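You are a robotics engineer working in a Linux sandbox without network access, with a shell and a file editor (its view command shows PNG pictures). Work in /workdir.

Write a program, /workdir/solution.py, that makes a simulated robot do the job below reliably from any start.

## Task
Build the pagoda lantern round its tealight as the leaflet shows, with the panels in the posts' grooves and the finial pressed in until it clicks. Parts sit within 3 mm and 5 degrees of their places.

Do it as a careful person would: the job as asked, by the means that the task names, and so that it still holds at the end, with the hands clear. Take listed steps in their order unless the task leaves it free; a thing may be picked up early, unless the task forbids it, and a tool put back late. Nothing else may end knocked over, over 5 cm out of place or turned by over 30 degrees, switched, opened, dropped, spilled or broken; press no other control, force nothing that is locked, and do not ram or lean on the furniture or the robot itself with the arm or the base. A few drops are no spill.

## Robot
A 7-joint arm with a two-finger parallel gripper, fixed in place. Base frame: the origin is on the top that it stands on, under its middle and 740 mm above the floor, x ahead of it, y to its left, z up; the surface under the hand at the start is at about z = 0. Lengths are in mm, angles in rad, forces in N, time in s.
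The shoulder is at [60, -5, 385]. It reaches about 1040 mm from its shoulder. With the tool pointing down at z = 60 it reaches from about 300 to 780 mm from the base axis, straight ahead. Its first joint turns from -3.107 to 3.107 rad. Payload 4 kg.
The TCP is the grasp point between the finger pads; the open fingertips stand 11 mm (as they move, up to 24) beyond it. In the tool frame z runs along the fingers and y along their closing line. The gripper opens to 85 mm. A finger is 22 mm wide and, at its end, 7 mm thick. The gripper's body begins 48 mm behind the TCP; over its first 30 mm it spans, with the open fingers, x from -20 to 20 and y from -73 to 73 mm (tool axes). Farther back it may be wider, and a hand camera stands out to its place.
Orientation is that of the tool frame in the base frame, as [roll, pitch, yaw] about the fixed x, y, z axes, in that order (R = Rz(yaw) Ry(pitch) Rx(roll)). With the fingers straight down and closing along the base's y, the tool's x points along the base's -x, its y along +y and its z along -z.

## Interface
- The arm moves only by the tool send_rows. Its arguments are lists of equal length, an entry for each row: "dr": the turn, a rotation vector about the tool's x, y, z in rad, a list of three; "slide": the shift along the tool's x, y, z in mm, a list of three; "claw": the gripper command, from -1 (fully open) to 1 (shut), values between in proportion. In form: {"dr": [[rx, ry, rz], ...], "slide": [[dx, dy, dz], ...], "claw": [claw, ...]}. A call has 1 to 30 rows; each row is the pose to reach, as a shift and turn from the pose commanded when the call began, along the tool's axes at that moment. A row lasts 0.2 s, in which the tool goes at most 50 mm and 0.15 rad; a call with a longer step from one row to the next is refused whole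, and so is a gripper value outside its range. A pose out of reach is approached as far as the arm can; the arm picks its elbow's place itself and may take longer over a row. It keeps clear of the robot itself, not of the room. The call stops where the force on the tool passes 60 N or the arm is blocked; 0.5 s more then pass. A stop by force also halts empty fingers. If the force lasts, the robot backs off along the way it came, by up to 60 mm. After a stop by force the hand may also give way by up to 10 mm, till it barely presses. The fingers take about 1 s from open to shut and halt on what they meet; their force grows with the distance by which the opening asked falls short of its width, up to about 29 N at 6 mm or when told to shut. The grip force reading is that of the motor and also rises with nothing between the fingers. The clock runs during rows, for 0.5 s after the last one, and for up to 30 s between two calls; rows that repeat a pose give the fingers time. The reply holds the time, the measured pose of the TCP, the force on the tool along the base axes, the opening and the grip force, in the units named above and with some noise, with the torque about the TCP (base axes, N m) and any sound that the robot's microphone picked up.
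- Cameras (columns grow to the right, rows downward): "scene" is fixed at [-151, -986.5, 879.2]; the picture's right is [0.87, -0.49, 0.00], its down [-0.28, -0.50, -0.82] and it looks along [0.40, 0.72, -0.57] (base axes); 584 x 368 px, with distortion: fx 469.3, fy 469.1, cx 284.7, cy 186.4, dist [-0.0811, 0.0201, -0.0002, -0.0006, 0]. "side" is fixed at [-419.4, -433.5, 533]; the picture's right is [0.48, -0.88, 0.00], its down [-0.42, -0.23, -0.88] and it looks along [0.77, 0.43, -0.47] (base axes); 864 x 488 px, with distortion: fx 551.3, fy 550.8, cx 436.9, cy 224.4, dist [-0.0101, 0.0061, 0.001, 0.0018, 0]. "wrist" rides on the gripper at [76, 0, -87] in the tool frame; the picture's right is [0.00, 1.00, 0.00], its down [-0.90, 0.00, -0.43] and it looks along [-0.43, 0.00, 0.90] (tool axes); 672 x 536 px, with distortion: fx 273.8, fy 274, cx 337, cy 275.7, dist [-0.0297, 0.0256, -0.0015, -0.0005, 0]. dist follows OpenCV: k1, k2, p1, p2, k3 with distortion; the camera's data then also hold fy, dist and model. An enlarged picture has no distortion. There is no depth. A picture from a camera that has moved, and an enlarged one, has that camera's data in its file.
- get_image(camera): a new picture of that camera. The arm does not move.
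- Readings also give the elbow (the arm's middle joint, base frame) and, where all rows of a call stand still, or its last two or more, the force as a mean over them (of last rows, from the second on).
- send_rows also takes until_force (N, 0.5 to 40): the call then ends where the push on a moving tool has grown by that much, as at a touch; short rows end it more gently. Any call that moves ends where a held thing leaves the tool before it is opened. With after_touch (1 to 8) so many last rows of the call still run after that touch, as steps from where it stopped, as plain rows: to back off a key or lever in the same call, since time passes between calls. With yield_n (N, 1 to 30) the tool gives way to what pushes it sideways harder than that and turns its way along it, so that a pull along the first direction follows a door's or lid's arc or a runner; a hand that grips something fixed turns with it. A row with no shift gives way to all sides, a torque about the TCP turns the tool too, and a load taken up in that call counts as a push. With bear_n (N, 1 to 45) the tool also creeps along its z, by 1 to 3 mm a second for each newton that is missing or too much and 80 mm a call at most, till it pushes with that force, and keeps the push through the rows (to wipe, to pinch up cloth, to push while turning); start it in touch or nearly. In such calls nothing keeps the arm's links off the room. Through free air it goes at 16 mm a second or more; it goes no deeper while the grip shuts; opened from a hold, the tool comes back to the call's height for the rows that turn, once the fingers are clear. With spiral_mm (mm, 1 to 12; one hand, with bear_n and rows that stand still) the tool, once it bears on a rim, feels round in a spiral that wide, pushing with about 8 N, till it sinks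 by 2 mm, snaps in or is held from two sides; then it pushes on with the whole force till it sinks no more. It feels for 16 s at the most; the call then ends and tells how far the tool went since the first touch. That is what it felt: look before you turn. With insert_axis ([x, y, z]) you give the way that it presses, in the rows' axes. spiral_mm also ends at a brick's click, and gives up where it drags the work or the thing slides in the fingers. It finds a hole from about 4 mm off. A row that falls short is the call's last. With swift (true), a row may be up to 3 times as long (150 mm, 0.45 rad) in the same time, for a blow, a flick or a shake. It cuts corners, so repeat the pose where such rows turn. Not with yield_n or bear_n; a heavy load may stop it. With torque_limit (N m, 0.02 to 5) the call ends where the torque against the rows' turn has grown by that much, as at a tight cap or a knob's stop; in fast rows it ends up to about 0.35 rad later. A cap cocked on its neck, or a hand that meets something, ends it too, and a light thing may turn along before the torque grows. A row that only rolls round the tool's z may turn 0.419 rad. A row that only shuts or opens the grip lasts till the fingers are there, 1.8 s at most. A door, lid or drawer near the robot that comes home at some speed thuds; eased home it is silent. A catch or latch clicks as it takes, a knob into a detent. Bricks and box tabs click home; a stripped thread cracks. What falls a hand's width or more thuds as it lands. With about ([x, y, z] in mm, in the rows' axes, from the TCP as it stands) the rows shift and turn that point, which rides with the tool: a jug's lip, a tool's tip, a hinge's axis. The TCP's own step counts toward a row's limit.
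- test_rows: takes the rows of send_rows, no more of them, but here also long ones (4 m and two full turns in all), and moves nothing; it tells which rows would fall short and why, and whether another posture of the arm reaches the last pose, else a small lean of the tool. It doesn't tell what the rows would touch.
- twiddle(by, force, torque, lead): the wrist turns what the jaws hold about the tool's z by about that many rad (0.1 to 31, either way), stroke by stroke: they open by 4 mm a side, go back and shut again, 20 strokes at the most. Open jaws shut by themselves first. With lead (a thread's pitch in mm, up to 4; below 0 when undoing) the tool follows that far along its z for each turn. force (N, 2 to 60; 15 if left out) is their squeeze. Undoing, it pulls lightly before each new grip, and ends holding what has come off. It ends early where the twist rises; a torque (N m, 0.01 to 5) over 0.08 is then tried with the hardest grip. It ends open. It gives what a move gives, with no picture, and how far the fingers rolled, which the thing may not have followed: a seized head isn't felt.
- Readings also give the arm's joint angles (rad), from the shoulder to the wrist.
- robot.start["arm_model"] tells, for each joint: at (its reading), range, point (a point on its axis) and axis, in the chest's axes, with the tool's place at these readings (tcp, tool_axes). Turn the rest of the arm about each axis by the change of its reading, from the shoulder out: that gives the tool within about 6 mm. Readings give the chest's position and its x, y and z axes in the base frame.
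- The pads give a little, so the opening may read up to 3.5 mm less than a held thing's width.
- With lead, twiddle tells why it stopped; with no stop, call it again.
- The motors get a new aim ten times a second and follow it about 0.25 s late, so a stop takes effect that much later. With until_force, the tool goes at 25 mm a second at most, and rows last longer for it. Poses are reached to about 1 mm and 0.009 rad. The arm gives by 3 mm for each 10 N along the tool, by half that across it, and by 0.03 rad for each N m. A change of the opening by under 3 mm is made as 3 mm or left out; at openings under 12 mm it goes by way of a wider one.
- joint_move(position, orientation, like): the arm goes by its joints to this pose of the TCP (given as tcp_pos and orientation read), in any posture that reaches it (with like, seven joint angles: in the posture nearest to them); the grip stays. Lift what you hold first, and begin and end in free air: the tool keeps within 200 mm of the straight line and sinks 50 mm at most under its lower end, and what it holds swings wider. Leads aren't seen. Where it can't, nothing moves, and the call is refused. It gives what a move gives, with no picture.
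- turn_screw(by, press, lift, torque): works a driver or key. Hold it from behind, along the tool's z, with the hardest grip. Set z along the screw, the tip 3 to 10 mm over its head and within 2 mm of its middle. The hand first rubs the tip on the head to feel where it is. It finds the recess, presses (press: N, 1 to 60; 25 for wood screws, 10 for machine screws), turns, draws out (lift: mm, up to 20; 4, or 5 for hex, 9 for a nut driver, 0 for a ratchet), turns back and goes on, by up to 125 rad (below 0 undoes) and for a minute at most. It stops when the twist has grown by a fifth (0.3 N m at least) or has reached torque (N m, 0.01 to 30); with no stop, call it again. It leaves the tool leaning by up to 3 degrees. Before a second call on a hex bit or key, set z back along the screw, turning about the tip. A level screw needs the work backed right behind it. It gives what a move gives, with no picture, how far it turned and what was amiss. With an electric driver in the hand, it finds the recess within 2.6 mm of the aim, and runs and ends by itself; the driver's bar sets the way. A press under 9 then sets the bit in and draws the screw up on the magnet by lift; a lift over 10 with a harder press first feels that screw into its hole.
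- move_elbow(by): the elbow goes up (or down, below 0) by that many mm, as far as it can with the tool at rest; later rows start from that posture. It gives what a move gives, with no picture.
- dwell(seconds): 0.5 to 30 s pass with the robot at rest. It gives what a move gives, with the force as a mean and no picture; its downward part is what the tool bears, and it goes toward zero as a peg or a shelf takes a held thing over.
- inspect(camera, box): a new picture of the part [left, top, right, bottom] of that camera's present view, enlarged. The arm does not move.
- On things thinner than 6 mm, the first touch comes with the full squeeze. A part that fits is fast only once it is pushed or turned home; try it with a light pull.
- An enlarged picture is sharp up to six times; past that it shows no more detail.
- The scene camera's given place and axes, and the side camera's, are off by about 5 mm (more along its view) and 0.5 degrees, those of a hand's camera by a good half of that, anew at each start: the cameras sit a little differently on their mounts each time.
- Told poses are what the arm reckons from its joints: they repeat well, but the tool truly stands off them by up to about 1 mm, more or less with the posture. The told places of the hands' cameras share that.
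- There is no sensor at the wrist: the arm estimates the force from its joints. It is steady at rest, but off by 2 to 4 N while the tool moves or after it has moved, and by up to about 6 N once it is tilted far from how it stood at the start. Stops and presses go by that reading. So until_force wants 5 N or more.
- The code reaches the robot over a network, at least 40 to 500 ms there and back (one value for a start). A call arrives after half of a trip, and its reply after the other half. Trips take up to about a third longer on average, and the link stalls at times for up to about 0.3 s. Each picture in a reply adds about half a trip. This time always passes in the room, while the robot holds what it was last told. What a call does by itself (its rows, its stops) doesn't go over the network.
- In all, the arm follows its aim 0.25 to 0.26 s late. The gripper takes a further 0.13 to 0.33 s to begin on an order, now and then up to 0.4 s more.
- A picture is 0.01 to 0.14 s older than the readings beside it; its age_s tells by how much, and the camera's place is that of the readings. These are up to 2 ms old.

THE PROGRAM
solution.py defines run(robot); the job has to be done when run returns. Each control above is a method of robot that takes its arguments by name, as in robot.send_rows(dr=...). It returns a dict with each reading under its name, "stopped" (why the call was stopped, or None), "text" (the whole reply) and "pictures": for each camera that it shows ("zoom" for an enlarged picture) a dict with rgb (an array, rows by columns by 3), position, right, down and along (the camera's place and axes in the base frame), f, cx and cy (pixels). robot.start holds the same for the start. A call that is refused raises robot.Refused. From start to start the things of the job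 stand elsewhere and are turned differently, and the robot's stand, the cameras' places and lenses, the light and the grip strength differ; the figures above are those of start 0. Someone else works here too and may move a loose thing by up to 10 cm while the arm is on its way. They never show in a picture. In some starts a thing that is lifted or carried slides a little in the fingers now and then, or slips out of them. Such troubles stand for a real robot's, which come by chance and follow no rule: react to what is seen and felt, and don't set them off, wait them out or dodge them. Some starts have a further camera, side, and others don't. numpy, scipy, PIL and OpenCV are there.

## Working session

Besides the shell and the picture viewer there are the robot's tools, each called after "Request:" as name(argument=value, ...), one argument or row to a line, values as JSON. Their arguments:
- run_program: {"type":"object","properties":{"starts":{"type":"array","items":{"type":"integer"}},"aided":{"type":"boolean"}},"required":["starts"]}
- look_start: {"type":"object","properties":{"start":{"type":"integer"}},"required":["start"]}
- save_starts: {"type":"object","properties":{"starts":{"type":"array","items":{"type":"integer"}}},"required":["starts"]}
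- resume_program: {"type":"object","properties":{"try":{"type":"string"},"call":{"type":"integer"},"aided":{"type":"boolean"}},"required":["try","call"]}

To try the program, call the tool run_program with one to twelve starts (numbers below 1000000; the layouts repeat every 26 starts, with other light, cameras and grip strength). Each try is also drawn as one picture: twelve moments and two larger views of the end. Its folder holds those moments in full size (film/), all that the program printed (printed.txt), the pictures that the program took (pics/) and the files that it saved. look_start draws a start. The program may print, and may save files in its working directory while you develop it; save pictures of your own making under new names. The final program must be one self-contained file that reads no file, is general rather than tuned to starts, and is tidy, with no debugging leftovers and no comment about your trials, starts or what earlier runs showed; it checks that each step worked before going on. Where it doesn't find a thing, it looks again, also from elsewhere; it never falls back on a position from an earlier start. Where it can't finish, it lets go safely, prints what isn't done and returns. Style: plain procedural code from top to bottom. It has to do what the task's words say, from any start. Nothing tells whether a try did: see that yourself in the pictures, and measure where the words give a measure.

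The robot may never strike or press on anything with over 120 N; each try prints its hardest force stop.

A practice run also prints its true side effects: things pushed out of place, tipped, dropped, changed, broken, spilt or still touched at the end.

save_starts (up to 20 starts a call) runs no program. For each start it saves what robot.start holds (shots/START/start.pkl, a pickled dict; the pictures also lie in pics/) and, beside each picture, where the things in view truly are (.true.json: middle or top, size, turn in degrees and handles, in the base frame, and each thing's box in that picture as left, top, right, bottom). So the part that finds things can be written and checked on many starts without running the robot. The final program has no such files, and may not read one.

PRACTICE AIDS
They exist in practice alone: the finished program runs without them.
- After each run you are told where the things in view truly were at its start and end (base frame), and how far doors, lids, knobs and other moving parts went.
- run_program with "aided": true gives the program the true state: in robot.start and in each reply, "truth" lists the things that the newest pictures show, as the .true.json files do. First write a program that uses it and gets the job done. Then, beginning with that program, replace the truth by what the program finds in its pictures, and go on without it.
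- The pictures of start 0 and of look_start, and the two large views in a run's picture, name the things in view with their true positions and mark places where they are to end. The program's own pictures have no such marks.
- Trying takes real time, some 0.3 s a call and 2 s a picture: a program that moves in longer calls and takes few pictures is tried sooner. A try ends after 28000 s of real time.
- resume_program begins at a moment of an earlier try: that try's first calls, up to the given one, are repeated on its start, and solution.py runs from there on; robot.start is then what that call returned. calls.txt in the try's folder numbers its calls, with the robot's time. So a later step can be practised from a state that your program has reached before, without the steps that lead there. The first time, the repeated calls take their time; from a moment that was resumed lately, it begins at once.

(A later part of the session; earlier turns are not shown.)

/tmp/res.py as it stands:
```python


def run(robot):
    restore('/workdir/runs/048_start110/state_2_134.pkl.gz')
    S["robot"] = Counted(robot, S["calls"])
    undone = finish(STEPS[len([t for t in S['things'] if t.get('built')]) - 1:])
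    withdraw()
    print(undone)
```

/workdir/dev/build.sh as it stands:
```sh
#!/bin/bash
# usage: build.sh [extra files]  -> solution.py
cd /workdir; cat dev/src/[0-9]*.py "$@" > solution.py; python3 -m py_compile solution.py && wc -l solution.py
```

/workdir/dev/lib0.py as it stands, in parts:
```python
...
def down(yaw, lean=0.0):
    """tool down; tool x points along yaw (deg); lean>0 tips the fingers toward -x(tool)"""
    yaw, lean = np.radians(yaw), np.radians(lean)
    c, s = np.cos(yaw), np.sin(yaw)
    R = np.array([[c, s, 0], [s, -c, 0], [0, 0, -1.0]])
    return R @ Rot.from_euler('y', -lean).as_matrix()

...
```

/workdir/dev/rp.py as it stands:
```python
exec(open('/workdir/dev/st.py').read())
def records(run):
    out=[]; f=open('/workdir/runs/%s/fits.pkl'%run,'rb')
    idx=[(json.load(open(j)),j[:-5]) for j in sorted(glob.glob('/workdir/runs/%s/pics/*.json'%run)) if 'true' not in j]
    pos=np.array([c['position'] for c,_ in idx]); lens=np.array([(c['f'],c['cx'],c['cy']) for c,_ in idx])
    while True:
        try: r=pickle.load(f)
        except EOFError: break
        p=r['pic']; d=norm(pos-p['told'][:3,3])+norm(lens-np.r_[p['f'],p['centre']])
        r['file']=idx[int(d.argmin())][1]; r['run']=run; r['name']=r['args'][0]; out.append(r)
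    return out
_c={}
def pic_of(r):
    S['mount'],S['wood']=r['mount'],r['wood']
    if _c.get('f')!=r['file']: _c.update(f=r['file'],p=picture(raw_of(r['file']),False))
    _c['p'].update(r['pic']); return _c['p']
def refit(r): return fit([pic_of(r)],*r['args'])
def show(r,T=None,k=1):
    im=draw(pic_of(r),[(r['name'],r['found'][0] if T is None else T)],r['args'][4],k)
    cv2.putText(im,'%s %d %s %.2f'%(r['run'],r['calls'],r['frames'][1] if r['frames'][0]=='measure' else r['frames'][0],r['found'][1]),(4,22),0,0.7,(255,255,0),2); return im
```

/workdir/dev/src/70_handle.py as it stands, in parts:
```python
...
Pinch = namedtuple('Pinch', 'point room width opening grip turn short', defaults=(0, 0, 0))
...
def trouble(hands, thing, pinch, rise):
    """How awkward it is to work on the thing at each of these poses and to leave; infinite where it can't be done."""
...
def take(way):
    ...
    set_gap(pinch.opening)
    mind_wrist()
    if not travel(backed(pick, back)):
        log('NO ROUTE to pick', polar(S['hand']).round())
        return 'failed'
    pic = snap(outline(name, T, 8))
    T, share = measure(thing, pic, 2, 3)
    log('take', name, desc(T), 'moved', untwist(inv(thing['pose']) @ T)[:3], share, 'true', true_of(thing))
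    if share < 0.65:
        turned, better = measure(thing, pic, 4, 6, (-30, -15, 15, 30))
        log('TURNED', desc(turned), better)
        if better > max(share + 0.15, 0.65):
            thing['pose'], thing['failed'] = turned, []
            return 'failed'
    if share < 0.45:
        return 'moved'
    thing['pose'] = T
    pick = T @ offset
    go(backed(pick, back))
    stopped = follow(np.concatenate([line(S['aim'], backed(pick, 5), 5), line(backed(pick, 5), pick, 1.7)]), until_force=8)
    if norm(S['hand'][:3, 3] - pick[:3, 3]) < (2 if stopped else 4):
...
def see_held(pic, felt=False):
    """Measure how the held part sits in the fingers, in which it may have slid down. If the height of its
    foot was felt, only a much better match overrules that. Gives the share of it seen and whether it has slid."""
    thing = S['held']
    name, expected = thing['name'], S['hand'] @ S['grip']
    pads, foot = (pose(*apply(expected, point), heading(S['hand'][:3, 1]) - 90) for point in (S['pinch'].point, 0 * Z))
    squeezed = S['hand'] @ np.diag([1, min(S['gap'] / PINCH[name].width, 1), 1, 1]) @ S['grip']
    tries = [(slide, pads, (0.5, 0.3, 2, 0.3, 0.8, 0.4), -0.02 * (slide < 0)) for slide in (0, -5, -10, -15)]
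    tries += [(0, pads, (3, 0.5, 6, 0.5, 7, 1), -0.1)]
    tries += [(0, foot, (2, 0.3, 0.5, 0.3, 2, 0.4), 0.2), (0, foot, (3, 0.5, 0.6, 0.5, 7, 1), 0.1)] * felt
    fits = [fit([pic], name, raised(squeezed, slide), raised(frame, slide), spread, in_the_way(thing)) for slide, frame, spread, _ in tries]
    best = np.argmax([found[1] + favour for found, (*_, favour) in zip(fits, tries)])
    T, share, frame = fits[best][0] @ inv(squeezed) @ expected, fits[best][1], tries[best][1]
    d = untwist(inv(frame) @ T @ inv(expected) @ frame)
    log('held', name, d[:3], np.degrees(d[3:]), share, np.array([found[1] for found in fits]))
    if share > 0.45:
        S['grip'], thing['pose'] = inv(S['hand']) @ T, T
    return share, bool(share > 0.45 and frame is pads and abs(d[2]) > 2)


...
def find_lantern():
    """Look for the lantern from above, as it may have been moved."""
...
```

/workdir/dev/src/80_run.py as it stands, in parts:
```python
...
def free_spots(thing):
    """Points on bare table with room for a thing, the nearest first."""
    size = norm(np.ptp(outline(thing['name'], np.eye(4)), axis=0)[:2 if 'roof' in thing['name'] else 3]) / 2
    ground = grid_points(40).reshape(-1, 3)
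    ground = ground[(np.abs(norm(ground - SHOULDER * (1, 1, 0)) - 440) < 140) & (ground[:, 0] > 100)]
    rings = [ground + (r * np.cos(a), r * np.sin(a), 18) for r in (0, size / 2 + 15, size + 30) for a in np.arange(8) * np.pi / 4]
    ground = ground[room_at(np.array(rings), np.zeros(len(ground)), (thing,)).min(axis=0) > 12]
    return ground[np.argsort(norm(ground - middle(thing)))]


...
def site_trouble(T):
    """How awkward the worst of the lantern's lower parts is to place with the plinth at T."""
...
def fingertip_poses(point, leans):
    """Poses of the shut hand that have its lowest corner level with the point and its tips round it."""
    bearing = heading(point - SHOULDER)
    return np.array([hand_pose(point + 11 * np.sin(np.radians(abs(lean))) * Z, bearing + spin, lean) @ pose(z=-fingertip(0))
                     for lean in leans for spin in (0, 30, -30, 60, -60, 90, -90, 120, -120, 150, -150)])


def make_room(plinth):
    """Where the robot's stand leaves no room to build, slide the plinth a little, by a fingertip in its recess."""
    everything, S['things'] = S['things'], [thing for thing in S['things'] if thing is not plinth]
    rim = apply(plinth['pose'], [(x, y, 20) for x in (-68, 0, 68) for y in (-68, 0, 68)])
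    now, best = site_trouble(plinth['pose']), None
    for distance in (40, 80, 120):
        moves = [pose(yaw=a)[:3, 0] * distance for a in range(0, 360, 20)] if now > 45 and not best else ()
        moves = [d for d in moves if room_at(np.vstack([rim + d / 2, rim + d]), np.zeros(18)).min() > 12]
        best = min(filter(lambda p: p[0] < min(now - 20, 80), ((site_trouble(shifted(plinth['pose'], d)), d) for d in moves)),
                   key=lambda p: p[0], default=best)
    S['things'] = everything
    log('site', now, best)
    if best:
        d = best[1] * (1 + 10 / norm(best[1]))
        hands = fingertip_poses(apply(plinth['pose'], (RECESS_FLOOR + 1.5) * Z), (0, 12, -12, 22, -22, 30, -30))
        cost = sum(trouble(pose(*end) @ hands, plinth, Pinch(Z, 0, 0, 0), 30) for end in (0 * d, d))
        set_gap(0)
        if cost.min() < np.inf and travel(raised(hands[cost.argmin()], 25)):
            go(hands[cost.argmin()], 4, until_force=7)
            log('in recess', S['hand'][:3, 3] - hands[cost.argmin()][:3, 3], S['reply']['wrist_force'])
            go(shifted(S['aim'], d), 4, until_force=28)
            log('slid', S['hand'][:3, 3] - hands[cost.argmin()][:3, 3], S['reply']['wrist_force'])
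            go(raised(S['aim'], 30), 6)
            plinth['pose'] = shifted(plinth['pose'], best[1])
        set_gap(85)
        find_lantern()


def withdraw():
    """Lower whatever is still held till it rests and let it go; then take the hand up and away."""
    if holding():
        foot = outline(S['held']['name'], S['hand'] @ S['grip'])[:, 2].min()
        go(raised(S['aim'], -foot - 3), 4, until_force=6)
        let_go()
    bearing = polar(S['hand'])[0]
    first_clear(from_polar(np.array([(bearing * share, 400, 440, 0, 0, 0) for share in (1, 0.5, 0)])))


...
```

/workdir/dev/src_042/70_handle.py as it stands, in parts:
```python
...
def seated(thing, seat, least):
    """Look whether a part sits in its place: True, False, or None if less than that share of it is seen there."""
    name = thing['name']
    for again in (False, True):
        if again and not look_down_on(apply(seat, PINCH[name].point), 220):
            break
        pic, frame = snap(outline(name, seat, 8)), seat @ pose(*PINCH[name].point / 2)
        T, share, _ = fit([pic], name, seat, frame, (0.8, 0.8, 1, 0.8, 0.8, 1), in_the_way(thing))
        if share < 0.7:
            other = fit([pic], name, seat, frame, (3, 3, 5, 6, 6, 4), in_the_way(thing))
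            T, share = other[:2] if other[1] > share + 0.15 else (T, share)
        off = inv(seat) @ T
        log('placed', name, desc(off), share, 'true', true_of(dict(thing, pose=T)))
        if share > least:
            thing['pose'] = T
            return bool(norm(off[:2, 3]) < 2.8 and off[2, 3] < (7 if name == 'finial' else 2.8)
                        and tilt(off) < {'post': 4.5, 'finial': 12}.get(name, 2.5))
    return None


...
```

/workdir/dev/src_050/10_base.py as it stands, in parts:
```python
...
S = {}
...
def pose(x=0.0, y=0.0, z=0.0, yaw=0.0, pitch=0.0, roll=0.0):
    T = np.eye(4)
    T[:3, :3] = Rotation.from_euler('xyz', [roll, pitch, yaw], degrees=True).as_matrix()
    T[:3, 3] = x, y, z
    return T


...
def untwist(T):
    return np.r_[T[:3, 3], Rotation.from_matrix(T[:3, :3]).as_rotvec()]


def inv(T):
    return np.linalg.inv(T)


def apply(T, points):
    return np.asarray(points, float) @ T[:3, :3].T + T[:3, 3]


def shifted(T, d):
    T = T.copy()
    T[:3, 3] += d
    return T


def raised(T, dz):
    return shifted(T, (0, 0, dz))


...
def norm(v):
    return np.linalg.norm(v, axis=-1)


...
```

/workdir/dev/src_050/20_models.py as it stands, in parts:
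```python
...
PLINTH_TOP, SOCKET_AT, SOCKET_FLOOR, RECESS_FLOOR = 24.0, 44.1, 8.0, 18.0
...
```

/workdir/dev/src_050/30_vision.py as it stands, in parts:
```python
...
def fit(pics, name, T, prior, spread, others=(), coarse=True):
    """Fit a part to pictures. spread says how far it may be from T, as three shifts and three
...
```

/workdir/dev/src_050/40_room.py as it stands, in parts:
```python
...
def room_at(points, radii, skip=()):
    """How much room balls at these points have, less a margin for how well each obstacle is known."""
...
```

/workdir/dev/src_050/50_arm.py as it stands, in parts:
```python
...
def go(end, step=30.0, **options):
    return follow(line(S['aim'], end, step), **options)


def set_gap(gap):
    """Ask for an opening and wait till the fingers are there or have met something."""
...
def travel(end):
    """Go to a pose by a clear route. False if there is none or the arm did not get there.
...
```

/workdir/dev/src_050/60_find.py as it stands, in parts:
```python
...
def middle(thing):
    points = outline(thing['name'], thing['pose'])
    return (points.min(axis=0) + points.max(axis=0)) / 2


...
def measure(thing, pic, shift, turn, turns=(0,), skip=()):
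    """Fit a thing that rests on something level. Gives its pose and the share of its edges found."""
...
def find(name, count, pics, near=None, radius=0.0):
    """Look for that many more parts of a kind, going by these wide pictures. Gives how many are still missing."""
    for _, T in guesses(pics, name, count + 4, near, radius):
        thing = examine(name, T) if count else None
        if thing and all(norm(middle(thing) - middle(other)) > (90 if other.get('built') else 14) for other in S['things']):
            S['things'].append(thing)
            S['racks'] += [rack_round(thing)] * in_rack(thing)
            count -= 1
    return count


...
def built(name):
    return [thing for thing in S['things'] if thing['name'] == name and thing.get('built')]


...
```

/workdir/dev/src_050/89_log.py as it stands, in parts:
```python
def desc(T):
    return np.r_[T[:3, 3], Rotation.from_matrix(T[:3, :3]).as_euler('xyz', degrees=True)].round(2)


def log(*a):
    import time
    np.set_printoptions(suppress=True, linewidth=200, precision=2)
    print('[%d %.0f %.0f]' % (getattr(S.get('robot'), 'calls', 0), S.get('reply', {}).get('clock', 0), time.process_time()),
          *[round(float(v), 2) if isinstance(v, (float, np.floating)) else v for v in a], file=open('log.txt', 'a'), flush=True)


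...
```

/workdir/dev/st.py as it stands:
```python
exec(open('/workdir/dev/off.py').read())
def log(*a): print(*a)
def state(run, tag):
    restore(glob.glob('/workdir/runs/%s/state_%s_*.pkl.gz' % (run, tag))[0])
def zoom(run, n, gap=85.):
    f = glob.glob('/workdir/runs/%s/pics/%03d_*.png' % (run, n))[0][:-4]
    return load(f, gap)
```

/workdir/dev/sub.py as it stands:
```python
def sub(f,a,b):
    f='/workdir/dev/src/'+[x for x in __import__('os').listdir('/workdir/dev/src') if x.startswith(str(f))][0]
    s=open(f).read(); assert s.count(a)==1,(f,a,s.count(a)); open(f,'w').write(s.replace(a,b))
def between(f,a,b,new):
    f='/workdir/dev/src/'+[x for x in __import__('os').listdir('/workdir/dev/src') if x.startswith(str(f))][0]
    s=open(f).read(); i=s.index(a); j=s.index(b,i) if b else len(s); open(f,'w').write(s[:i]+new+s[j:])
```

```bash
cd /workdir; grep -h "site\|recess\|slid \|lantern\|mount\|base plinth" runs/051_start141/log.txt | cut -c1-150 | head -14; for d in runs/051_*; do echo "$(basename $d) $(grep -h 'base large' $d/log.txt | tail -1 | sed 's/.*\] \[/[/') | $(grep -h 'placed small' $d/log.txt | tail -1 | sed 's/.*roof//; s/true.*//') | $(grep -h 'MISSED\|LOST\|TURNED' $d/log.txt | sed 's/^[^]]*] //; s/ [-0-9[].*//' | sort | uniq -c | tr -s ' \n' ' ')"; done
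```

```text
[80 145 8] mount [-0.13 -0.03 -0.4 ] [-0.05 -0.08  0.09] plinth [ 39.08 293.63  -0.41  -0.03  -0.04  49.15] misfit 1.26
[132 264 33] site inf (np.float64(10.704806490648675), array([-6.95, 39.39,  0.  ]))
[137 282 33] in recess [0.19 0.4  0.11] [0.9, 0.9, -1.2]
[138 286 33] slid [-8.41 49.2  -0.09] [1.6, 0.6, -0.8]
[145 302 35] lantern [ 35.29 336.32  -0.4   -0.04  -0.04  48.19] 0.11
[146 302 35] lantern [134.07 291.38  -0.44  -0.01  -0.03  48.16] 1.0
[171 348 39] base plinth [133.62 291.28  -0.31  -0.11  -0.04  48.17] [-0.38  0.27  0.13] 0.95
[188 387 43] base plinth [133.45 291.46  -0.62  -0.1    0.06  48.22] [ 0.03  0.24 -0.31] 0.98
[205 422 45] base plinth [133.7  291.55  -0.49   0.     0.1   48.18] [ 0.23 -0.12  0.13] 0.99
[222 460 47] base plinth [133.52 291.5   -0.29  -0.06   0.13  48.17] [-0.15  0.1   0.2 ] 0.97
[240 498 49] base plinth [133.49 291.6   -0.54  -0.04   0.1   48.1 ] [ 0.05  0.08 -0.25] 0.95
[258 536 51] base plinth [133.62 292.22  -0.2   -0.06   0.06  48.32] [0.55 0.32 0.34] 0.96
[276 577 53] base plinth [133.32 291.43  -0.72  -0.05   0.03  48.18] [-0.79 -0.3  -0.52] 0.97
[282 591 55] base plinth [133.4  291.48  -0.85  -0.07   0.01  48.15] [ 0.09 -0.03 -0.13] 0.93
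051_start128 [ 0.27 -0.21  0.5 ] 0.99 |  [-0.27 -0.1   0.48 -0.03 -0.01 -0.06] 0.85  |  1 MISSED panel 1 MISSED post 
051_start129 [0.8  0.01 0.04] 0.96 |  [-0.11 -0.23  0.58  0.09  0.02  0.03] 0.89  |  1 MISSED panel 1 MISSED post 
051_start132 [-0.01 -0.38  0.36] 0.99 |  [ 0.03 -0.24  0.46 -0.01  0.08 -0.02] 0.87  | 
051_start133 [-0.03 -0.33  0.05] 0.97 |  [-0.6   0.48  0.68 -0.04 -0.05  0.2 ] 0.83  | 
051_start136 [ 0.13 -0.07  0.05] 1.0 |  [ 0.93 -0.18  0.66 -0.06  0.72  0.24] 0.89  |  1 LOST finial 1 LOST upper storey 1 MISSED panel 1 TURNED 
051_start137 [-0.79  0.03  0.13] 0.92 |  [-0.28  0.07  0.5   0.57  0.05  0.04] 0.9  | 
051_start141 [0.   0.38 0.33] 1.0 |  [ 0.09  0.05  0.27 -0.    0.   -0.14] 0.89  |  1 LOST small roof 2 MISSED panel 
051_start143 [-0.48 -0.25  0.16] 0.99 |  [ 0.69  0.26  0.31 -0.03  0.31  0.1 ] 0.84  |  1 MISSED panel 
051_start144 [0.13 0.03 0.15] 1.0 |  [ 0.19 -0.32  0.69  0.04 -0.3   0.08] 0.85  |  13 MISSED finial 4 MISSED panel 1 TURNED 
051_start145 [-0.04 -0.04 -0.04] 1.0 |  [ 0.12  0.    0.69 -0.02  0.07 -0.01] 0.85  |  1 LOST small roof 1 MISSED panel 1 MISSED post 
051_start148 [-0.04 -0.25  0.05] 0.99 |  [0.06 0.12 0.44 0.11 0.02 0.07] 0.83  |  3 MISSED panel 
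051_start150 [-0.05  0.19 -0.01] 0.99 |  [ 0.73  0.6   0.63  0.01 -0.07  0.27] 0.84  |  1 MISSED panel 1 MISSED upper storey 
```

```bash
cd /workdir; cat > dev/t36.py <<'EOF'
import sys
exec(open('/workdir/dev/rp.py').read())
for run in sys.argv[1:]:
    R=[r for r in records(run) if r['name']=='finial' and 'see_held' in r['frames']]
    calls=sorted({r['calls'] for r in R})
    for c in calls[:3]:
        rs=[r for r in R if r['calls']==c]; r=rs[0]
        name,T0,frame,spread,others=r['args'][:5]
        p=pic_of(r); out=[]
        for sp in ((1,0.5,1.5,7,7,7),):
            T,share,_=fit([p],name,T0,frame,sp,others)
            d=untwist(inv(frame)@T@inv(T0)@frame)
            axis=(inv(p['hand'])@T)[:3,2]
            out.append('%.2f skew %5.1f %s %s'%(share,np.degrees(np.arcsin(axis[1])),d[:3].round(1),np.degrees(d[3:5]).round(1)))
        print(run,c,r['frames'][1][:3],'std %.2f wide %.2f |'%(r['found'][1],rs[4]['found'][1]),*out)
EOF
ls runs | grep -E "^(04[678]|05[01])_" | xargs -P 8 -n 5 python3 dev/t36.py 2>&1 | sort | head -90
```

```text
046_start89 460 set std 0.76 wide 0.73 | 0.76 skew  -0.4 [-0.6 -0.   1. ] [-0.5  0.8]
046_start89 478 put std 0.95 wide 0.70 | 0.78 skew   3.1 [ 0.2 -0.   0.2] [-3.1  6.7]
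046_start90 340 put std 0.71 wide 0.73 | 0.77 skew   0.2 [-0.3  0.3  0.1] [-0.2 -1.8]
046_start91 433 put std 0.78 wide 0.75 | 0.75 skew   0.1 [ 0.2 -0.3 -0.4] [-0.1 -0.4]
046_start92 359 put std 0.73 wide 0.71 | 0.96 skew  -4.4 [ 0.2  0.1 -0.1] [4.4 0.5]
046_start93 409 put std 0.44 wide 0.56 | 0.80 skew  -4.2 [-0.   0.2 -0.3] [4.2 1.7]
046_start93 415 put std 0.57 wide 0.56 | 0.81 skew  -4.7 [-0.1 -0.7 -0.8] [ 4.1 -5.8]
046_start93 421 put std 0.56 wide 0.57 | 0.80 skew  -4.7 [-0.8 -0.8 -0.4] [ 4.1 -6.3]
046_start94 453 put std 0.90 wide 0.95 | 0.95 skew  -0.7 [-0.5  0.3 -0.1] [0.7 3.4]
046_start95 393 put std 0.83 wide 0.63 | 0.67 skew   1.7 [-0.1  0.1  0.3] [-1.7  4.1]
047_start100 327 put std 0.84 wide 0.88 | 0.88 skew   0.6 [0.7 0.1 1. ] [-0.6  0.7]
047_start101 335 put std 0.83 wide 0.87 | 0.89 skew  -0.1 [0.2 0.1 0.8] [0.1 1. ]
047_start102 335 put std 0.86 wide 0.85 | 0.88 skew  -0.4 [ 0.4 -0.   0.6] [0.4 0.9]
047_start103 352 put std 0.98 wide 0.98 | 0.98 skew  -0.1 [ 0.2 -0.   0.7] [0.1 0.7]
047_start96 337 put std 0.88 wide 0.87 | 0.88 skew   1.0 [-0.1  0.1  0.3] [-1.   0.6]
047_start97 329 set std 0.77 wide 0.82 | 0.84 skew  -0.2 [-0.5  0.1  0.1] [-0.   0.7]
047_start97 345 put std 0.74 wide 0.74 | 0.72 skew   0.1 [ 0.  -0.   0.2] [-0.1  0.2]
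047_start98 380 put std 0.47 wide 0.76 | 0.74 skew   0.7 [1.7 0.  0.3] [-0.8 10.7]
047_start99 355 put std 0.84 wide 0.79 | 0.82 skew  -0.3 [0.  0.1 0.6] [ 0.3 -1. ]
048_start104 325 put std 0.89 wide 0.89 | 0.91 skew   0.0 [0.3 0.1 1. ] [-0.   0.8]
048_start105 358 set std 0.77 wide 0.79 | 0.79 skew  -0.0 [-0.9 -0.1  0.4] [0.1 0. ]
048_start105 375 put std 0.60 wide 0.71 | 0.72 skew  -0.0 [-0.  -0.1 -0.2] [-0.  6.]
048_start106 349 put std 0.76 wide 0.76 | 0.75 skew  -0.3 [ 0.1 -0.1 -0.2] [0.3 0.4]
048_start107 331 put std 0.71 wide 0.68 | 0.77 skew   1.6 [0.6 0.1 0.3] [-1.6 -2. ]
048_start108 380 put std 0.77 wide 0.76 | 0.74 skew  -1.1 [-0.5  0.   0.1] [1.1 0. ]
048_start109 407 put std 0.88 wide 0.62 | 0.70 skew  -2.4 [0.2 0.1 0.6] [2.4 4.7]
048_start110 441 set std 0.30 wide 0.28 | 0.74 skew -19.0 [-0.4 -0.1 -0.1] [-5.1 10.4]
048_start110 461 put std 0.44 wide 0.55 | 0.69 skew -17.5 [ 0.  -0.  -0.2] [17.5 -0.5]
048_start110 467 put std 0.47 wide 0.55 | 0.78 skew -18.2 [ 0.3  0.  -0.7] [ 18.2 -12.7]
048_start111 344 put std 0.85 wide 0.59 | 0.60 skew  -3.5 [0.  0.  0.3] [3.5 7.4]
048_start112 344 put std 0.95 wide 0.82 | 0.77 skew   3.7 [0.1 0.1 0.8] [-3.6  7. ]
048_start113 378 put std 0.89 wide 0.62 | 0.70 skew  -2.1 [0.2 0.1 0.8] [2.  5.3]
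048_start114 347 put std 0.68 wide 0.69 | 0.68 skew   0.1 [ 0.6 -0.1  0.4] [-0.1 -1.8]
048_start115 429 set std 0.78 wide 0.76 | 0.76 skew  -0.0 [-0.6 -0.1  0.8] [0.  0.3]
048_start115 447 put std 0.72 wide 0.75 | 0.76 skew   0.3 [ 0.7 -0.  -0.8] [-0.3  6.1]
050_start116 351 put std 0.79 wide 0.81 | 0.81 skew  -0.6 [-0.2 -0.1 -0.2] [0.6 0.7]
050_start117 343 put std 0.75 wide 0.74 | 0.74 skew  -0.3 [-0.5 -0.1 -0.1] [0.3 1.5]
050_start118 358 set std 0.62 wide 0.69 | 0.69 skew  -2.5 [-0.4 -0.2  0.6] [-0.7  4.2]
050_start118 404 put std 0.97 wide 0.69 | 0.95 skew  -0.3 [0.7 0.1 1.1] [0.3 1.1]
050_start120 337 put std 0.88 wide 0.89 | 0.89 skew   0.8 [ 0.2 -0.8  0.6] [-0.8  0.3]
050_start121 376 put std 0.82 wide 0.82 | 0.78 skew   2.2 [-0.1  0.1  0. ] [-2.2  5.4]
050_start122 617 put std 0.86 wide 0.61 | 0.67 skew   1.5 [ 0.1 -0.   0.8] [-1.4  6.1]
050_start123 431 set std 0.81 wide 0.64 | 0.80 skew   0.3 [-0.3 -0.   0.5] [-1.   0.1]
050_start123 447 put std 0.78 wide 0.76 | 0.75 skew   0.2 [-0.  -0.   0.1] [-0.2  0.8]
050_start124 378 put std 0.67 wide 0.67 | 0.66 skew   0.0 [ 0.2 -0.1 -0.2] [-0.   0.8]
050_start125 359 put std 0.82 wide 0.77 | 0.74 skew   0.3 [0.5 0.  0.6] [-0.3 -1.1]
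050_start126 330 put std 0.84 wide 0.92 | 0.94 skew  -1.2 [0.4 0.3 1.2] [1.2 1.2]
050_start127 380 put std 0.91 wide 0.93 | 0.91 skew   0.2 [0.2 0.  0.8] [-0.2  0.9]
051_start128 349 put std 0.84 wide 0.86 | 0.73 skew   1.7 [-0.2  0.1  0.5] [-1.7  6. ]
051_start129 365 put std 0.84 wide 0.85 | 1.00 skew   2.6 [0.2 0.  0.5] [-2.6  0.6]
051_start132 337 put std 0.75 wide 0.77 | 0.79 skew   0.6 [ 0.7 -0.  -0.1] [-0.6 -0.7]
051_start133 328 put std 0.70 wide 0.71 | 0.67 skew   0.9 [0.6 0.  0.1] [-0.9 -1.7]
051_start136 358 set std 0.30 wide 0.44 | 0.74 skew -13.8 [ 0.3 -0.1  0.1] [-3.1 -1.6]
051_start136 431 put std 0.68 wide 0.77 | 0.78 skew  -1.0 [ 0.1 -0.1 -0.9] [ 1.  -3.1]
051_start137 332 put std 0.95 wide 0.66 | 0.76 skew  -3.9 [0.3 0.1 1. ] [3.9 7.8]
051_start141 434 set std 0.80 wide 0.80 | 0.82 skew   0.2 [-0.7 -0.   1.4] [0.6 0.7]
051_start141 453 put std 0.85 wide 0.77 | 0.98 skew  -3.0 [ 0.3 -0.   0.2] [ 3.  -0.1]
051_start143 342 put std 0.80 wide 0.80 | 0.80 skew   0.1 [ 0.1  0.  -0. ] [-0.1 -0.6]
051_start144 383 set std 0.70 wide 0.73 | 0.70 skew  -8.7 [-0.4 -0.1  0.3] [-2.2  3.4]
051_start144 403 put std 0.55 wide 0.60 | 0.79 skew  11.0 [0.6 0.  0.8] [-11.    1.7]
051_start144 409 put std 0.62 wide 0.70 | 0.87 skew  12.5 [ 0.4 -0.   0.1] [-12.5   0.3]
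051_start145 406 put std 0.45 wide 0.80 | 0.80 skew  -0.9 [ 1.9  0.1 -0.4] [ 0.9 12.7]
051_start148 358 put std 0.91 wide 0.88 | 0.88 skew   0.5 [0.2 0.1 0.6] [-0.5  0.4]
051_start150 379 put std 0.67 wide 0.64 | 0.66 skew   0.5 [-0.  -0.4 -0.1] [-0.5  1. ]
```

```bash
cd /workdir; grep -h "in recess\|slid \[" runs/0[345]*/log.txt | cut -c1-90 | head -12; cat > /tmp/e.py <<'EOF'
exec(open('/workdir/dev/sub.py').read())
sub('70', """    if share < 0.65:
        turned, better = measure(thing, pic, 4, 6, (-30, -15, 15, 30))
        log('TURNED', desc(turned), better)
        if better > max(share + 0.15, 0.65):
""", """    if share < 0.7:
        turned, better = measure(thing, pic, 4, 6, (-30, -15, 15, 30))
        log('TURNED', desc(turned), better)
        if better > max(share + 0.08, 0.6):
""")
sub('70', """    tries += [(0, pads, (3, 0.5, 6, 0.5, 7, 1), -0.1)]
""", """    tries += [(0, pads, (3, 0.5, 6, 0.5, 7, 1), -0.1)] + [(0, pads, (1, 0.5, 1.5, 7, 7, 7), -0.08)] * (name == 'finial')
""")
sub('70', """    \"\"\"Measure how the held part sits in the fingers, in which it may have slid down. If the height of its
    foot was felt, only a much better match overrules that. Gives the share of it seen and whether it has slid.\"\"\"""",
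"""    \"\"\"Measure how the held part sits in the fingers: it may have slid down, and the finial's ball may turn
    any way. If the height of the foot was felt, only a much better match overrules that.
    Gives the share of the part seen and whether it has slid.\"\"\"""")
sub('60', """        if thing and all(norm(middle(thing) - middle(other)) > (90 if other.get('built') else 14) for other in S['things']):
""", """        if thing and all(norm((middle(thing) - middle(other))[:2]) > (72 if other['name'] == 'plinth' else 14) for other in S['things']):
""")
sub('80', """    \"\"\"Points on bare table with room for a thing, the nearest first.\"\"\"""", """    \"\"\"Points on bare table with room for a thing, the nearest first, and those close by the lantern last.\"\"\"""")
sub('80', """    return ground[np.argsort(norm(ground - middle(thing)))]
""", """    cramped = norm(ground - built('plinth')[0]['pose'][:3, 3]) < 170 + size
    return ground[np.argsort(norm(ground - middle(thing)) + 300 * cramped)]
""")
between('80', 'def make_room(plinth):', 'def withdraw():', '''def way_to_room(plinth):
    """The shift that would give the plinth a much better site, or None."""
    everything, S['things'] = S['things'], [thing for thing in S['things'] if thing is not plinth]
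    rim = apply(plinth['pose'], [(x, y, 20) for x in (-68, 0, 68) for y in (-68, 0, 68)])
    now, best = site_trouble(plinth['pose']), None
    for distance in (40, 80, 120):
        moves = [pose(yaw=a)[:3, 0] * distance for a in range(0, 360, 20)] if now > 45 and not best else ()
        moves = [d for d in moves if room_at(np.vstack([rim + d / 2, rim + d]), np.zeros(18)).min() > 12]
        best = min(filter(lambda p: p[0] < min(now - 20, 80), ((site_trouble(shifted(plinth['pose'], d)), d) for d in moves)),
                   key=lambda p: p[0], default=best)
    S['things'] = everything
    log('site', now, best)
    return best and best[1]


def make_room(plinth):
    """Where the robot's stand leaves no room to build, slide the plinth a little, by a fingertip in its recess."""
    for _ in range(2):
        way = way_to_room(plinth)
        if way is None:
            return
        goal, stroke = shifted(plinth['pose'], way), way * (1 + 10 / norm(way))
        hands = fingertip_poses(apply(plinth['pose'], (RECESS_FLOOR + 1.5) * Z), (0, 12, -12, 22, -22, 30, -30))
        cost = sum(trouble(pose(*end) @ hands, plinth, Pinch(Z, 0, 0, 0), 30) for end in (0 * stroke, stroke))
        hand = hands[cost.argmin()]
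        set_gap(0)
        if cost.min() < np.inf and travel(raised(hand, 25)):
            go(hand, 4, until_force=7)
            log('in recess', S['hand'][:3, 3] - hand[:3, 3], S['reply']['wrist_force'])
            if norm(S['hand'][:3, 3] - hand[:3, 3]) < 3:
                go(shifted(S['aim'], stroke), 4, until_force=28)
                log('slid', S['hand'][:3, 3] - hand[:3, 3], S['reply']['wrist_force'])
                plinth['pose'] = goal
            go(raised(S['aim'], 30), 6)
        set_gap(85)
        if find_lantern() and norm((plinth['pose'] - goal)[:3, 3]) < 15:
            return


''')
EOF
python3 /tmp/e.py; cat dev/sub.py; grep -n "def make_room" -A28 dev/src/80_run.py | tail -8; grep -h "\] lantern" runs/0[345]*_start{11,37,89,115}/log.txt 2>/dev/null | cut -c1-90 | head; ls runs/051_start144/*.gz runs/048_start110/*.gz; cat dev/resume.sh
```

```text
[131 276 28] in recess [-0.07  0.14  0.34] [-2.8, 1.3, 2.0]
[132 280 28] slid [41.33 14.34  2.74] [-10.6, -3.2, 8.2]
[134 303 29] in recess [0.22 0.12 0.11] [-0.7, 0.1, -0.2]
[135 307 29] slid [-8.08 46.42  2.21] [1.1, -7.5, 4.5]
[137 298 33] in recess [-0.02  0.26  0.23] [0.6, 0.6, -1.1]
[138 302 33] slid [-8.12 44.06  2.03] [2.6, -5.8, 8.0]
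[117 271 33] in recess [-0.1   0.23 -0.16] [0.0, -0.1, 0.4]
[118 275 33] slid [-7.6  45.03  1.84] [1.0, -7.4, 6.8]
[137 282 33] in recess [0.19 0.4  0.11] [0.9, 0.9, -1.2]
[138 286 33] slid [-8.41 49.2  -0.09] [1.6, 0.6, -0.8]
def sub(f,a,b):
    f='/workdir/dev/src/'+[x for x in __import__('os').listdir('/workdir/dev/src') if x.startswith(str(f))][0]
    s=open(f).read(); assert s.count(a)==1,(f,a,s.count(a)); open(f,'w').write(s.replace(a,b))
def between(f,a,b,new):
    f='/workdir/dev/src/'+[x for x in __import__('os').listdir('/workdir/dev/src') if x.startswith(str(f))][0]
    s=open(f).read(); i=s.index(a); j=s.index(b,i) if b else len(s); open(f,'w').write(s[:i]+new+s[j:])
229-            return
230-
231-
232-def withdraw():
233-    """Lower whatever is still held till it rests and let it go; then take the hand up and away."""
234-    if holding():
235-        foot = outline(S['held']['name'], S['hand'] @ S['grip'])[:, 2].min()
236-        go(raised(S['aim'], -foot - 3), 4, until_force=6)
[140 297 29] lantern [ 75.17 304.79   0.38  -0.04   0.05  49.72] 1.0
[141 322 31] lantern [ 33.01 331.58  -0.33  -0.03  -0.08  49.1 ] 1.0
[506 1248 80] lantern [ 33.45 331.68 116.7   -0.14   0.04  49.28] 0.76
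[145 316 35] lantern [ 33.51 330.31  -0.43  -0.06  -0.04  49.33] 1.0
[126 291 36] lantern [ 33.09 329.1   -0.12  -0.11  -0.04  50.03] 1.0
runs/048_start110/state_10_335.pkl.gz
runs/048_start110/state_11_356.pkl.gz
runs/048_start110/state_12_379.pkl.gz
runs/048_start110/state_13_405.pkl.gz
runs/048_start110/state_14_617.pkl.gz
runs/048_start110/state_1_110.pkl.gz
runs/048_start110/state_2_134.pkl.gz
runs/048_start110/state_3_156.pkl.gz
runs/048_start110/state_4_184.pkl.gz
runs/048_start110/state_5_211.pkl.gz
runs/048_start110/state_6_245.pkl.gz
runs/048_start110/state_7_266.pkl.gz
runs/048_start110/state_8_287.pkl.gz
runs/048_start110/state_9_314.pkl.gz
runs/048_start110/state_scene_591.pkl.gz
runs/051_start144/state_10_307.pkl.gz
runs/051_start144/state_11_325.pkl.gz
runs/051_start144/state_12_343.pkl.gz
runs/051_start144/state_13_366.pkl.gz
runs/051_start144/state_1_111.pkl.gz
runs/051_start144/state_2_142.pkl.gz
runs/051_start144/state_3_160.pkl.gz
runs/051_start144/state_4_177.pkl.gz
runs/051_start144/state_5_194.pkl.gz
runs/051_start144/state_6_211.pkl.gz
runs/051_start144/state_7_229.pkl.gz
runs/051_start144/state_8_246.pkl.gz
runs/051_start144/state_9_288.pkl.gz
runs/051_start144/state_scene_504.pkl.gz
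runs/051_start144/state_scene_521.pkl.gz
runs/051_start144/state_scene_613.pkl.gz
#!/bin/bash
# usage: resume.sh state-file  -> solution.py that goes on from that state
cd /workdir; cat > /tmp/res.py <<EOT


def run(robot):
    restore('/workdir/$1')
    S["robot"] = Counted(robot, S["calls"])
    undone = finish(STEPS[len([t for t in S['things'] if t.get('built')]) - 1:])
    withdraw()
    print(undone)
EOT
dev/build.sh /tmp/res.py
```

```bash
cd /workdir; dev/resume.sh runs/051_start144/state_13_366.pkl.gz && python3 -m py_compile solution.py
```

```text
2164 solution.py
```

Request:
resume_program(
  try="051_start144",
  call=366,
)

```text
start 144: the program ran to its end; ended at 1093 s after 118 calls; force stops 0; side effects: none; picture: runs/052_start144/film.png
truly, at the start (base frame, mm): lantern plinth middle [159.0, 333.0, 12.0], turned -4.0 degrees; battery tealight middle [225.0, -45.0, 17.0], turned -158.0 degrees; grooved post middle [345.0, 651.0, 66.0], turned -90.0 degrees; fretwork panel middle [185.0, 636.0, 57.0], turned -90.0 degrees; grooved post middle [345.0, 597.0, 66.0], turned -90.0 degrees; fretwork panel middle [185.0, 524.0, 57.0], turned -90.0 degrees; grooved post middle [345.0, 543.0, 66.0], turned -90.0 degrees; fretwork panel middle [265.0, 636.0, 57.0], turned -90.0 degrees; grooved post middle [345.0, 489.0, 66.0], turned -90.0 degrees; fretwork panel middle [265.0, 524.0, 57.0], turned -90.0 degrees; large roof middle [513.0, 175.0, 27.0], turned 168.0 degrees; upper storey middle [558.0, 33.0, 25.0], turned 79.0 degrees; small roof middle [195.0, -232.0, 23.0], turned -75.0 degrees; brass finial middle [327.0, -271.0, 10.0], turned -125.0 degrees
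truly, at the end (base frame, mm): lantern plinth middle [159.0, 333.0, 12.0], turned -4.0 degrees; battery tealight middle [159.0, 333.0, 35.0], turned 18.0 degrees; grooved post middle [112.0, 292.0, 66.0], turned 176.0 degrees; fretwork panel middle [163.0, 377.0, 73.0], turned 176.0 degrees; grooved post middle [206.0, 374.0, 66.0], turned -94.0 degrees; fretwork panel middle [203.0, 330.0, 73.0], turned -94.0 degrees; grooved post middle [200.0, 286.0, 66.0], turned -94.0 degrees; fretwork panel middle [156.0, 288.0, 73.0], turned 176.0 degrees; grooved post middle [118.0, 380.0, 66.0], turned -94.0 degrees; fretwork panel middle [115.0, 336.0, 73.0], turned -94.0 degrees; large roof middle [159.0, 333.0, 144.0], turned -94.0 degrees; upper storey middle [159.0, 334.0, 187.0], turned 176.0 degrees; small roof middle [158.0, 334.0, 228.0], turned 176.0 degrees; brass finial middle [158.0, 334.0, 264.0], turned -19.0 degrees
None
```

```bash
cd /workdir; grep -v "lined up" runs/052_start144/log.txt | awk '!(/plan finial/ && p) {print} {p=/plan finial/}' | cut -c1-165 | head -70
```

```text
[374 826 2] examine holder [ 247.5 -367.5    0. ] -> [ 236.11 -369.92    0.08   -0.01    0.     89.89] 0.2
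[375 826 2] examine holder [ 247.5 -397.5    0. ] -> [ 240.08 -404.03    0.21   -0.      0.01   53.49] 0.08
[375 826 3] plan finial cost 63.47 pick [-49. 347.  28. -21.  19.  49.] place [ 71. 352. 293.  74.  20. 105.]
[379 838 3] take finial [ 350.23 -266.74   16.76  179.95   74.63    9.83] moved [-0.27  0.08 -1.03] 0.73 true None
[383 846 3] gap 22.1 39.0 [-0.11  0.16 -0.4 ]
[386 850 4] held finial [-0.6  -0.11  0.63] [1.18 6.37 4.55] 0.81 [0.69 0.71 0.12 0.15 0.79 0.81]
[387 854 4] set down 0.56
[389 858 4] plan finial cost 43.05 pick [-52. 339.  27.  46.  -7. -98.] place [ 71. 352. 296.  57.  16. 105.]
[394 872 4] take finial [ 297.   -250.11   15.93 -179.94   75.11   28.86] moved [ 0.11 -0.07  1.  ] 0.37 true None
[394 872 5] TURNED [ 300.44 -256.62   16.76 -179.9    74.91    8.96] 0.41
[409 905 9] examine finial [ 257.6  -265.33 -165.  ] -> [ 300.55 -258.63   16.12  179.98   75.41    3.46] 0.73
[409 905 9] confirm finial [ 300.55 -258.63   16.12  179.98   75.41    3.46] 0.54
[409 905 11] fallen finial [ 301.27 -256.97   14.35  177.73   80.07    4.16] 0.57
[409 905 12] fallen finial [ 257.53 -262.88    7.12  -10.69   86.77   -1.37] 0.5
[409 905 12] FOUND finial [ 301.27 -256.97   14.35  177.73   80.07    4.16] 99.92 0.57 [ 278.13 -259.24   10.82] true None
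[423 942 16] examine finial [ 257.6  -265.33 -165.  ] -> [ 300.57 -258.31   16.14  179.98   75.39    3.58] 0.71
[423 942 16] confirm finial [ 300.57 -258.31   16.14  179.98   75.39    3.58] 0.51
[423 942 18] fallen finial [ 301.32 -256.98   13.97  150.59   79.75  -23.68] 0.54
[423 942 19] fallen finial [ 256.21 -263.37    4.85  -79.49   84.77  -71.19] 0.46
[423 942 19] FOUND finial [ 301.32 -256.98   13.97  150.59   79.75  -23.68] 98.91 0.54 [ 278.11 -259.14   10.8 ] true None
[426 954 20] survey [ -50.  340.  380.  -11.   19. -150.]
[428 959 20] survey [  50.  340.  379.  -11.   19. -150.]
[433 971 20] survey [ 75. 470. 380.   0. -22.  -0.]
[435 976 20] survey [  0. 470. 380.   0. -22.   0.]
[439 983 20] survey [-75. 470. 380.  -0. -22.  -0.]
[441 986 20] survey [-50. 599. 380.  -0. -22.  -0.]
[443 990 21] survey [-20. 600. 381.   0. -22.  -0.]
[445 994 21] survey [ 20. 599. 381.  -0. -22.  -0.]
[447 998 21] survey [ 50. 599. 381.   0. -22.   0.]
[452 1010 24] examine finial [ 257.6  -265.33 -165.  ] -> [ 300.37 -258.54   16.51  179.93   75.62    4.28] 0.65
[452 1010 24] plan finial cost 42.43 pick [ -52.  333.   26.   38.  -26. -124.] place [ 71. 352. 297.  56.  15. 105.]
[457 1025 24] take finial [ 300.68 -259.14   16.4   179.98   75.6     2.97] moved [ 0.17  0.62 -0.23] 0.48 true None
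[457 1025 25] TURNED [ 300.71 -259.34   16.39  179.83   75.64    2.28] 0.52
[461 1034 25] gap 21.1 39.5 [ 0.23  0.19 -0.32]
[467 1054 26] held finial [0.71 0.12 1.62] [1.29 8.06 0.08] 1.0 [0.69 0.69 0.52 0.41 1.   1.  ]
[467 1054 26] base small roof [158.3  333.03 206.29  -0.42  -0.21 -94.22] [0.1  0.45 0.25] 0.64
[470 1062 26]   lowered [ 0.13 -0.16  2.27] [ 0.26  0.09 -0.1 ] True [-1.0, -2.2, 1.5]
[471 1064 26]   lowered [ 0.03 -0.38  2.18] [-0.23 -0.29  0.16] True [-0.8, -2.0, 2.5]
[474 1068 26] placed finial [ 0.33 -0.09  0.88 -0.13 -0.05  0.  ] 0.92 true None
[477 1077 27] finial [157.84 333.18 242.36   0.3   -0.16 175.78] 0.92
[479 1082 27] touch [ 0.33  0.43 -1.05] [0.9, 0.1, 1.5]
[480 1084 27] press 3.0 [-0.07  0.83 -1.25] [0.7, -0.5, 7.4] False
[481 1086 27] press 5.0 [-0.17  1.43 -1.55] [0.3, -0.1, 15.1] False
[482 1086 27] REPLY send_rows None {'heard': 'snap'}
[482 1089 27] press 7.0 [ 0.63  1.33 -3.15] [-0.6, -1.4, 25.4] True
```

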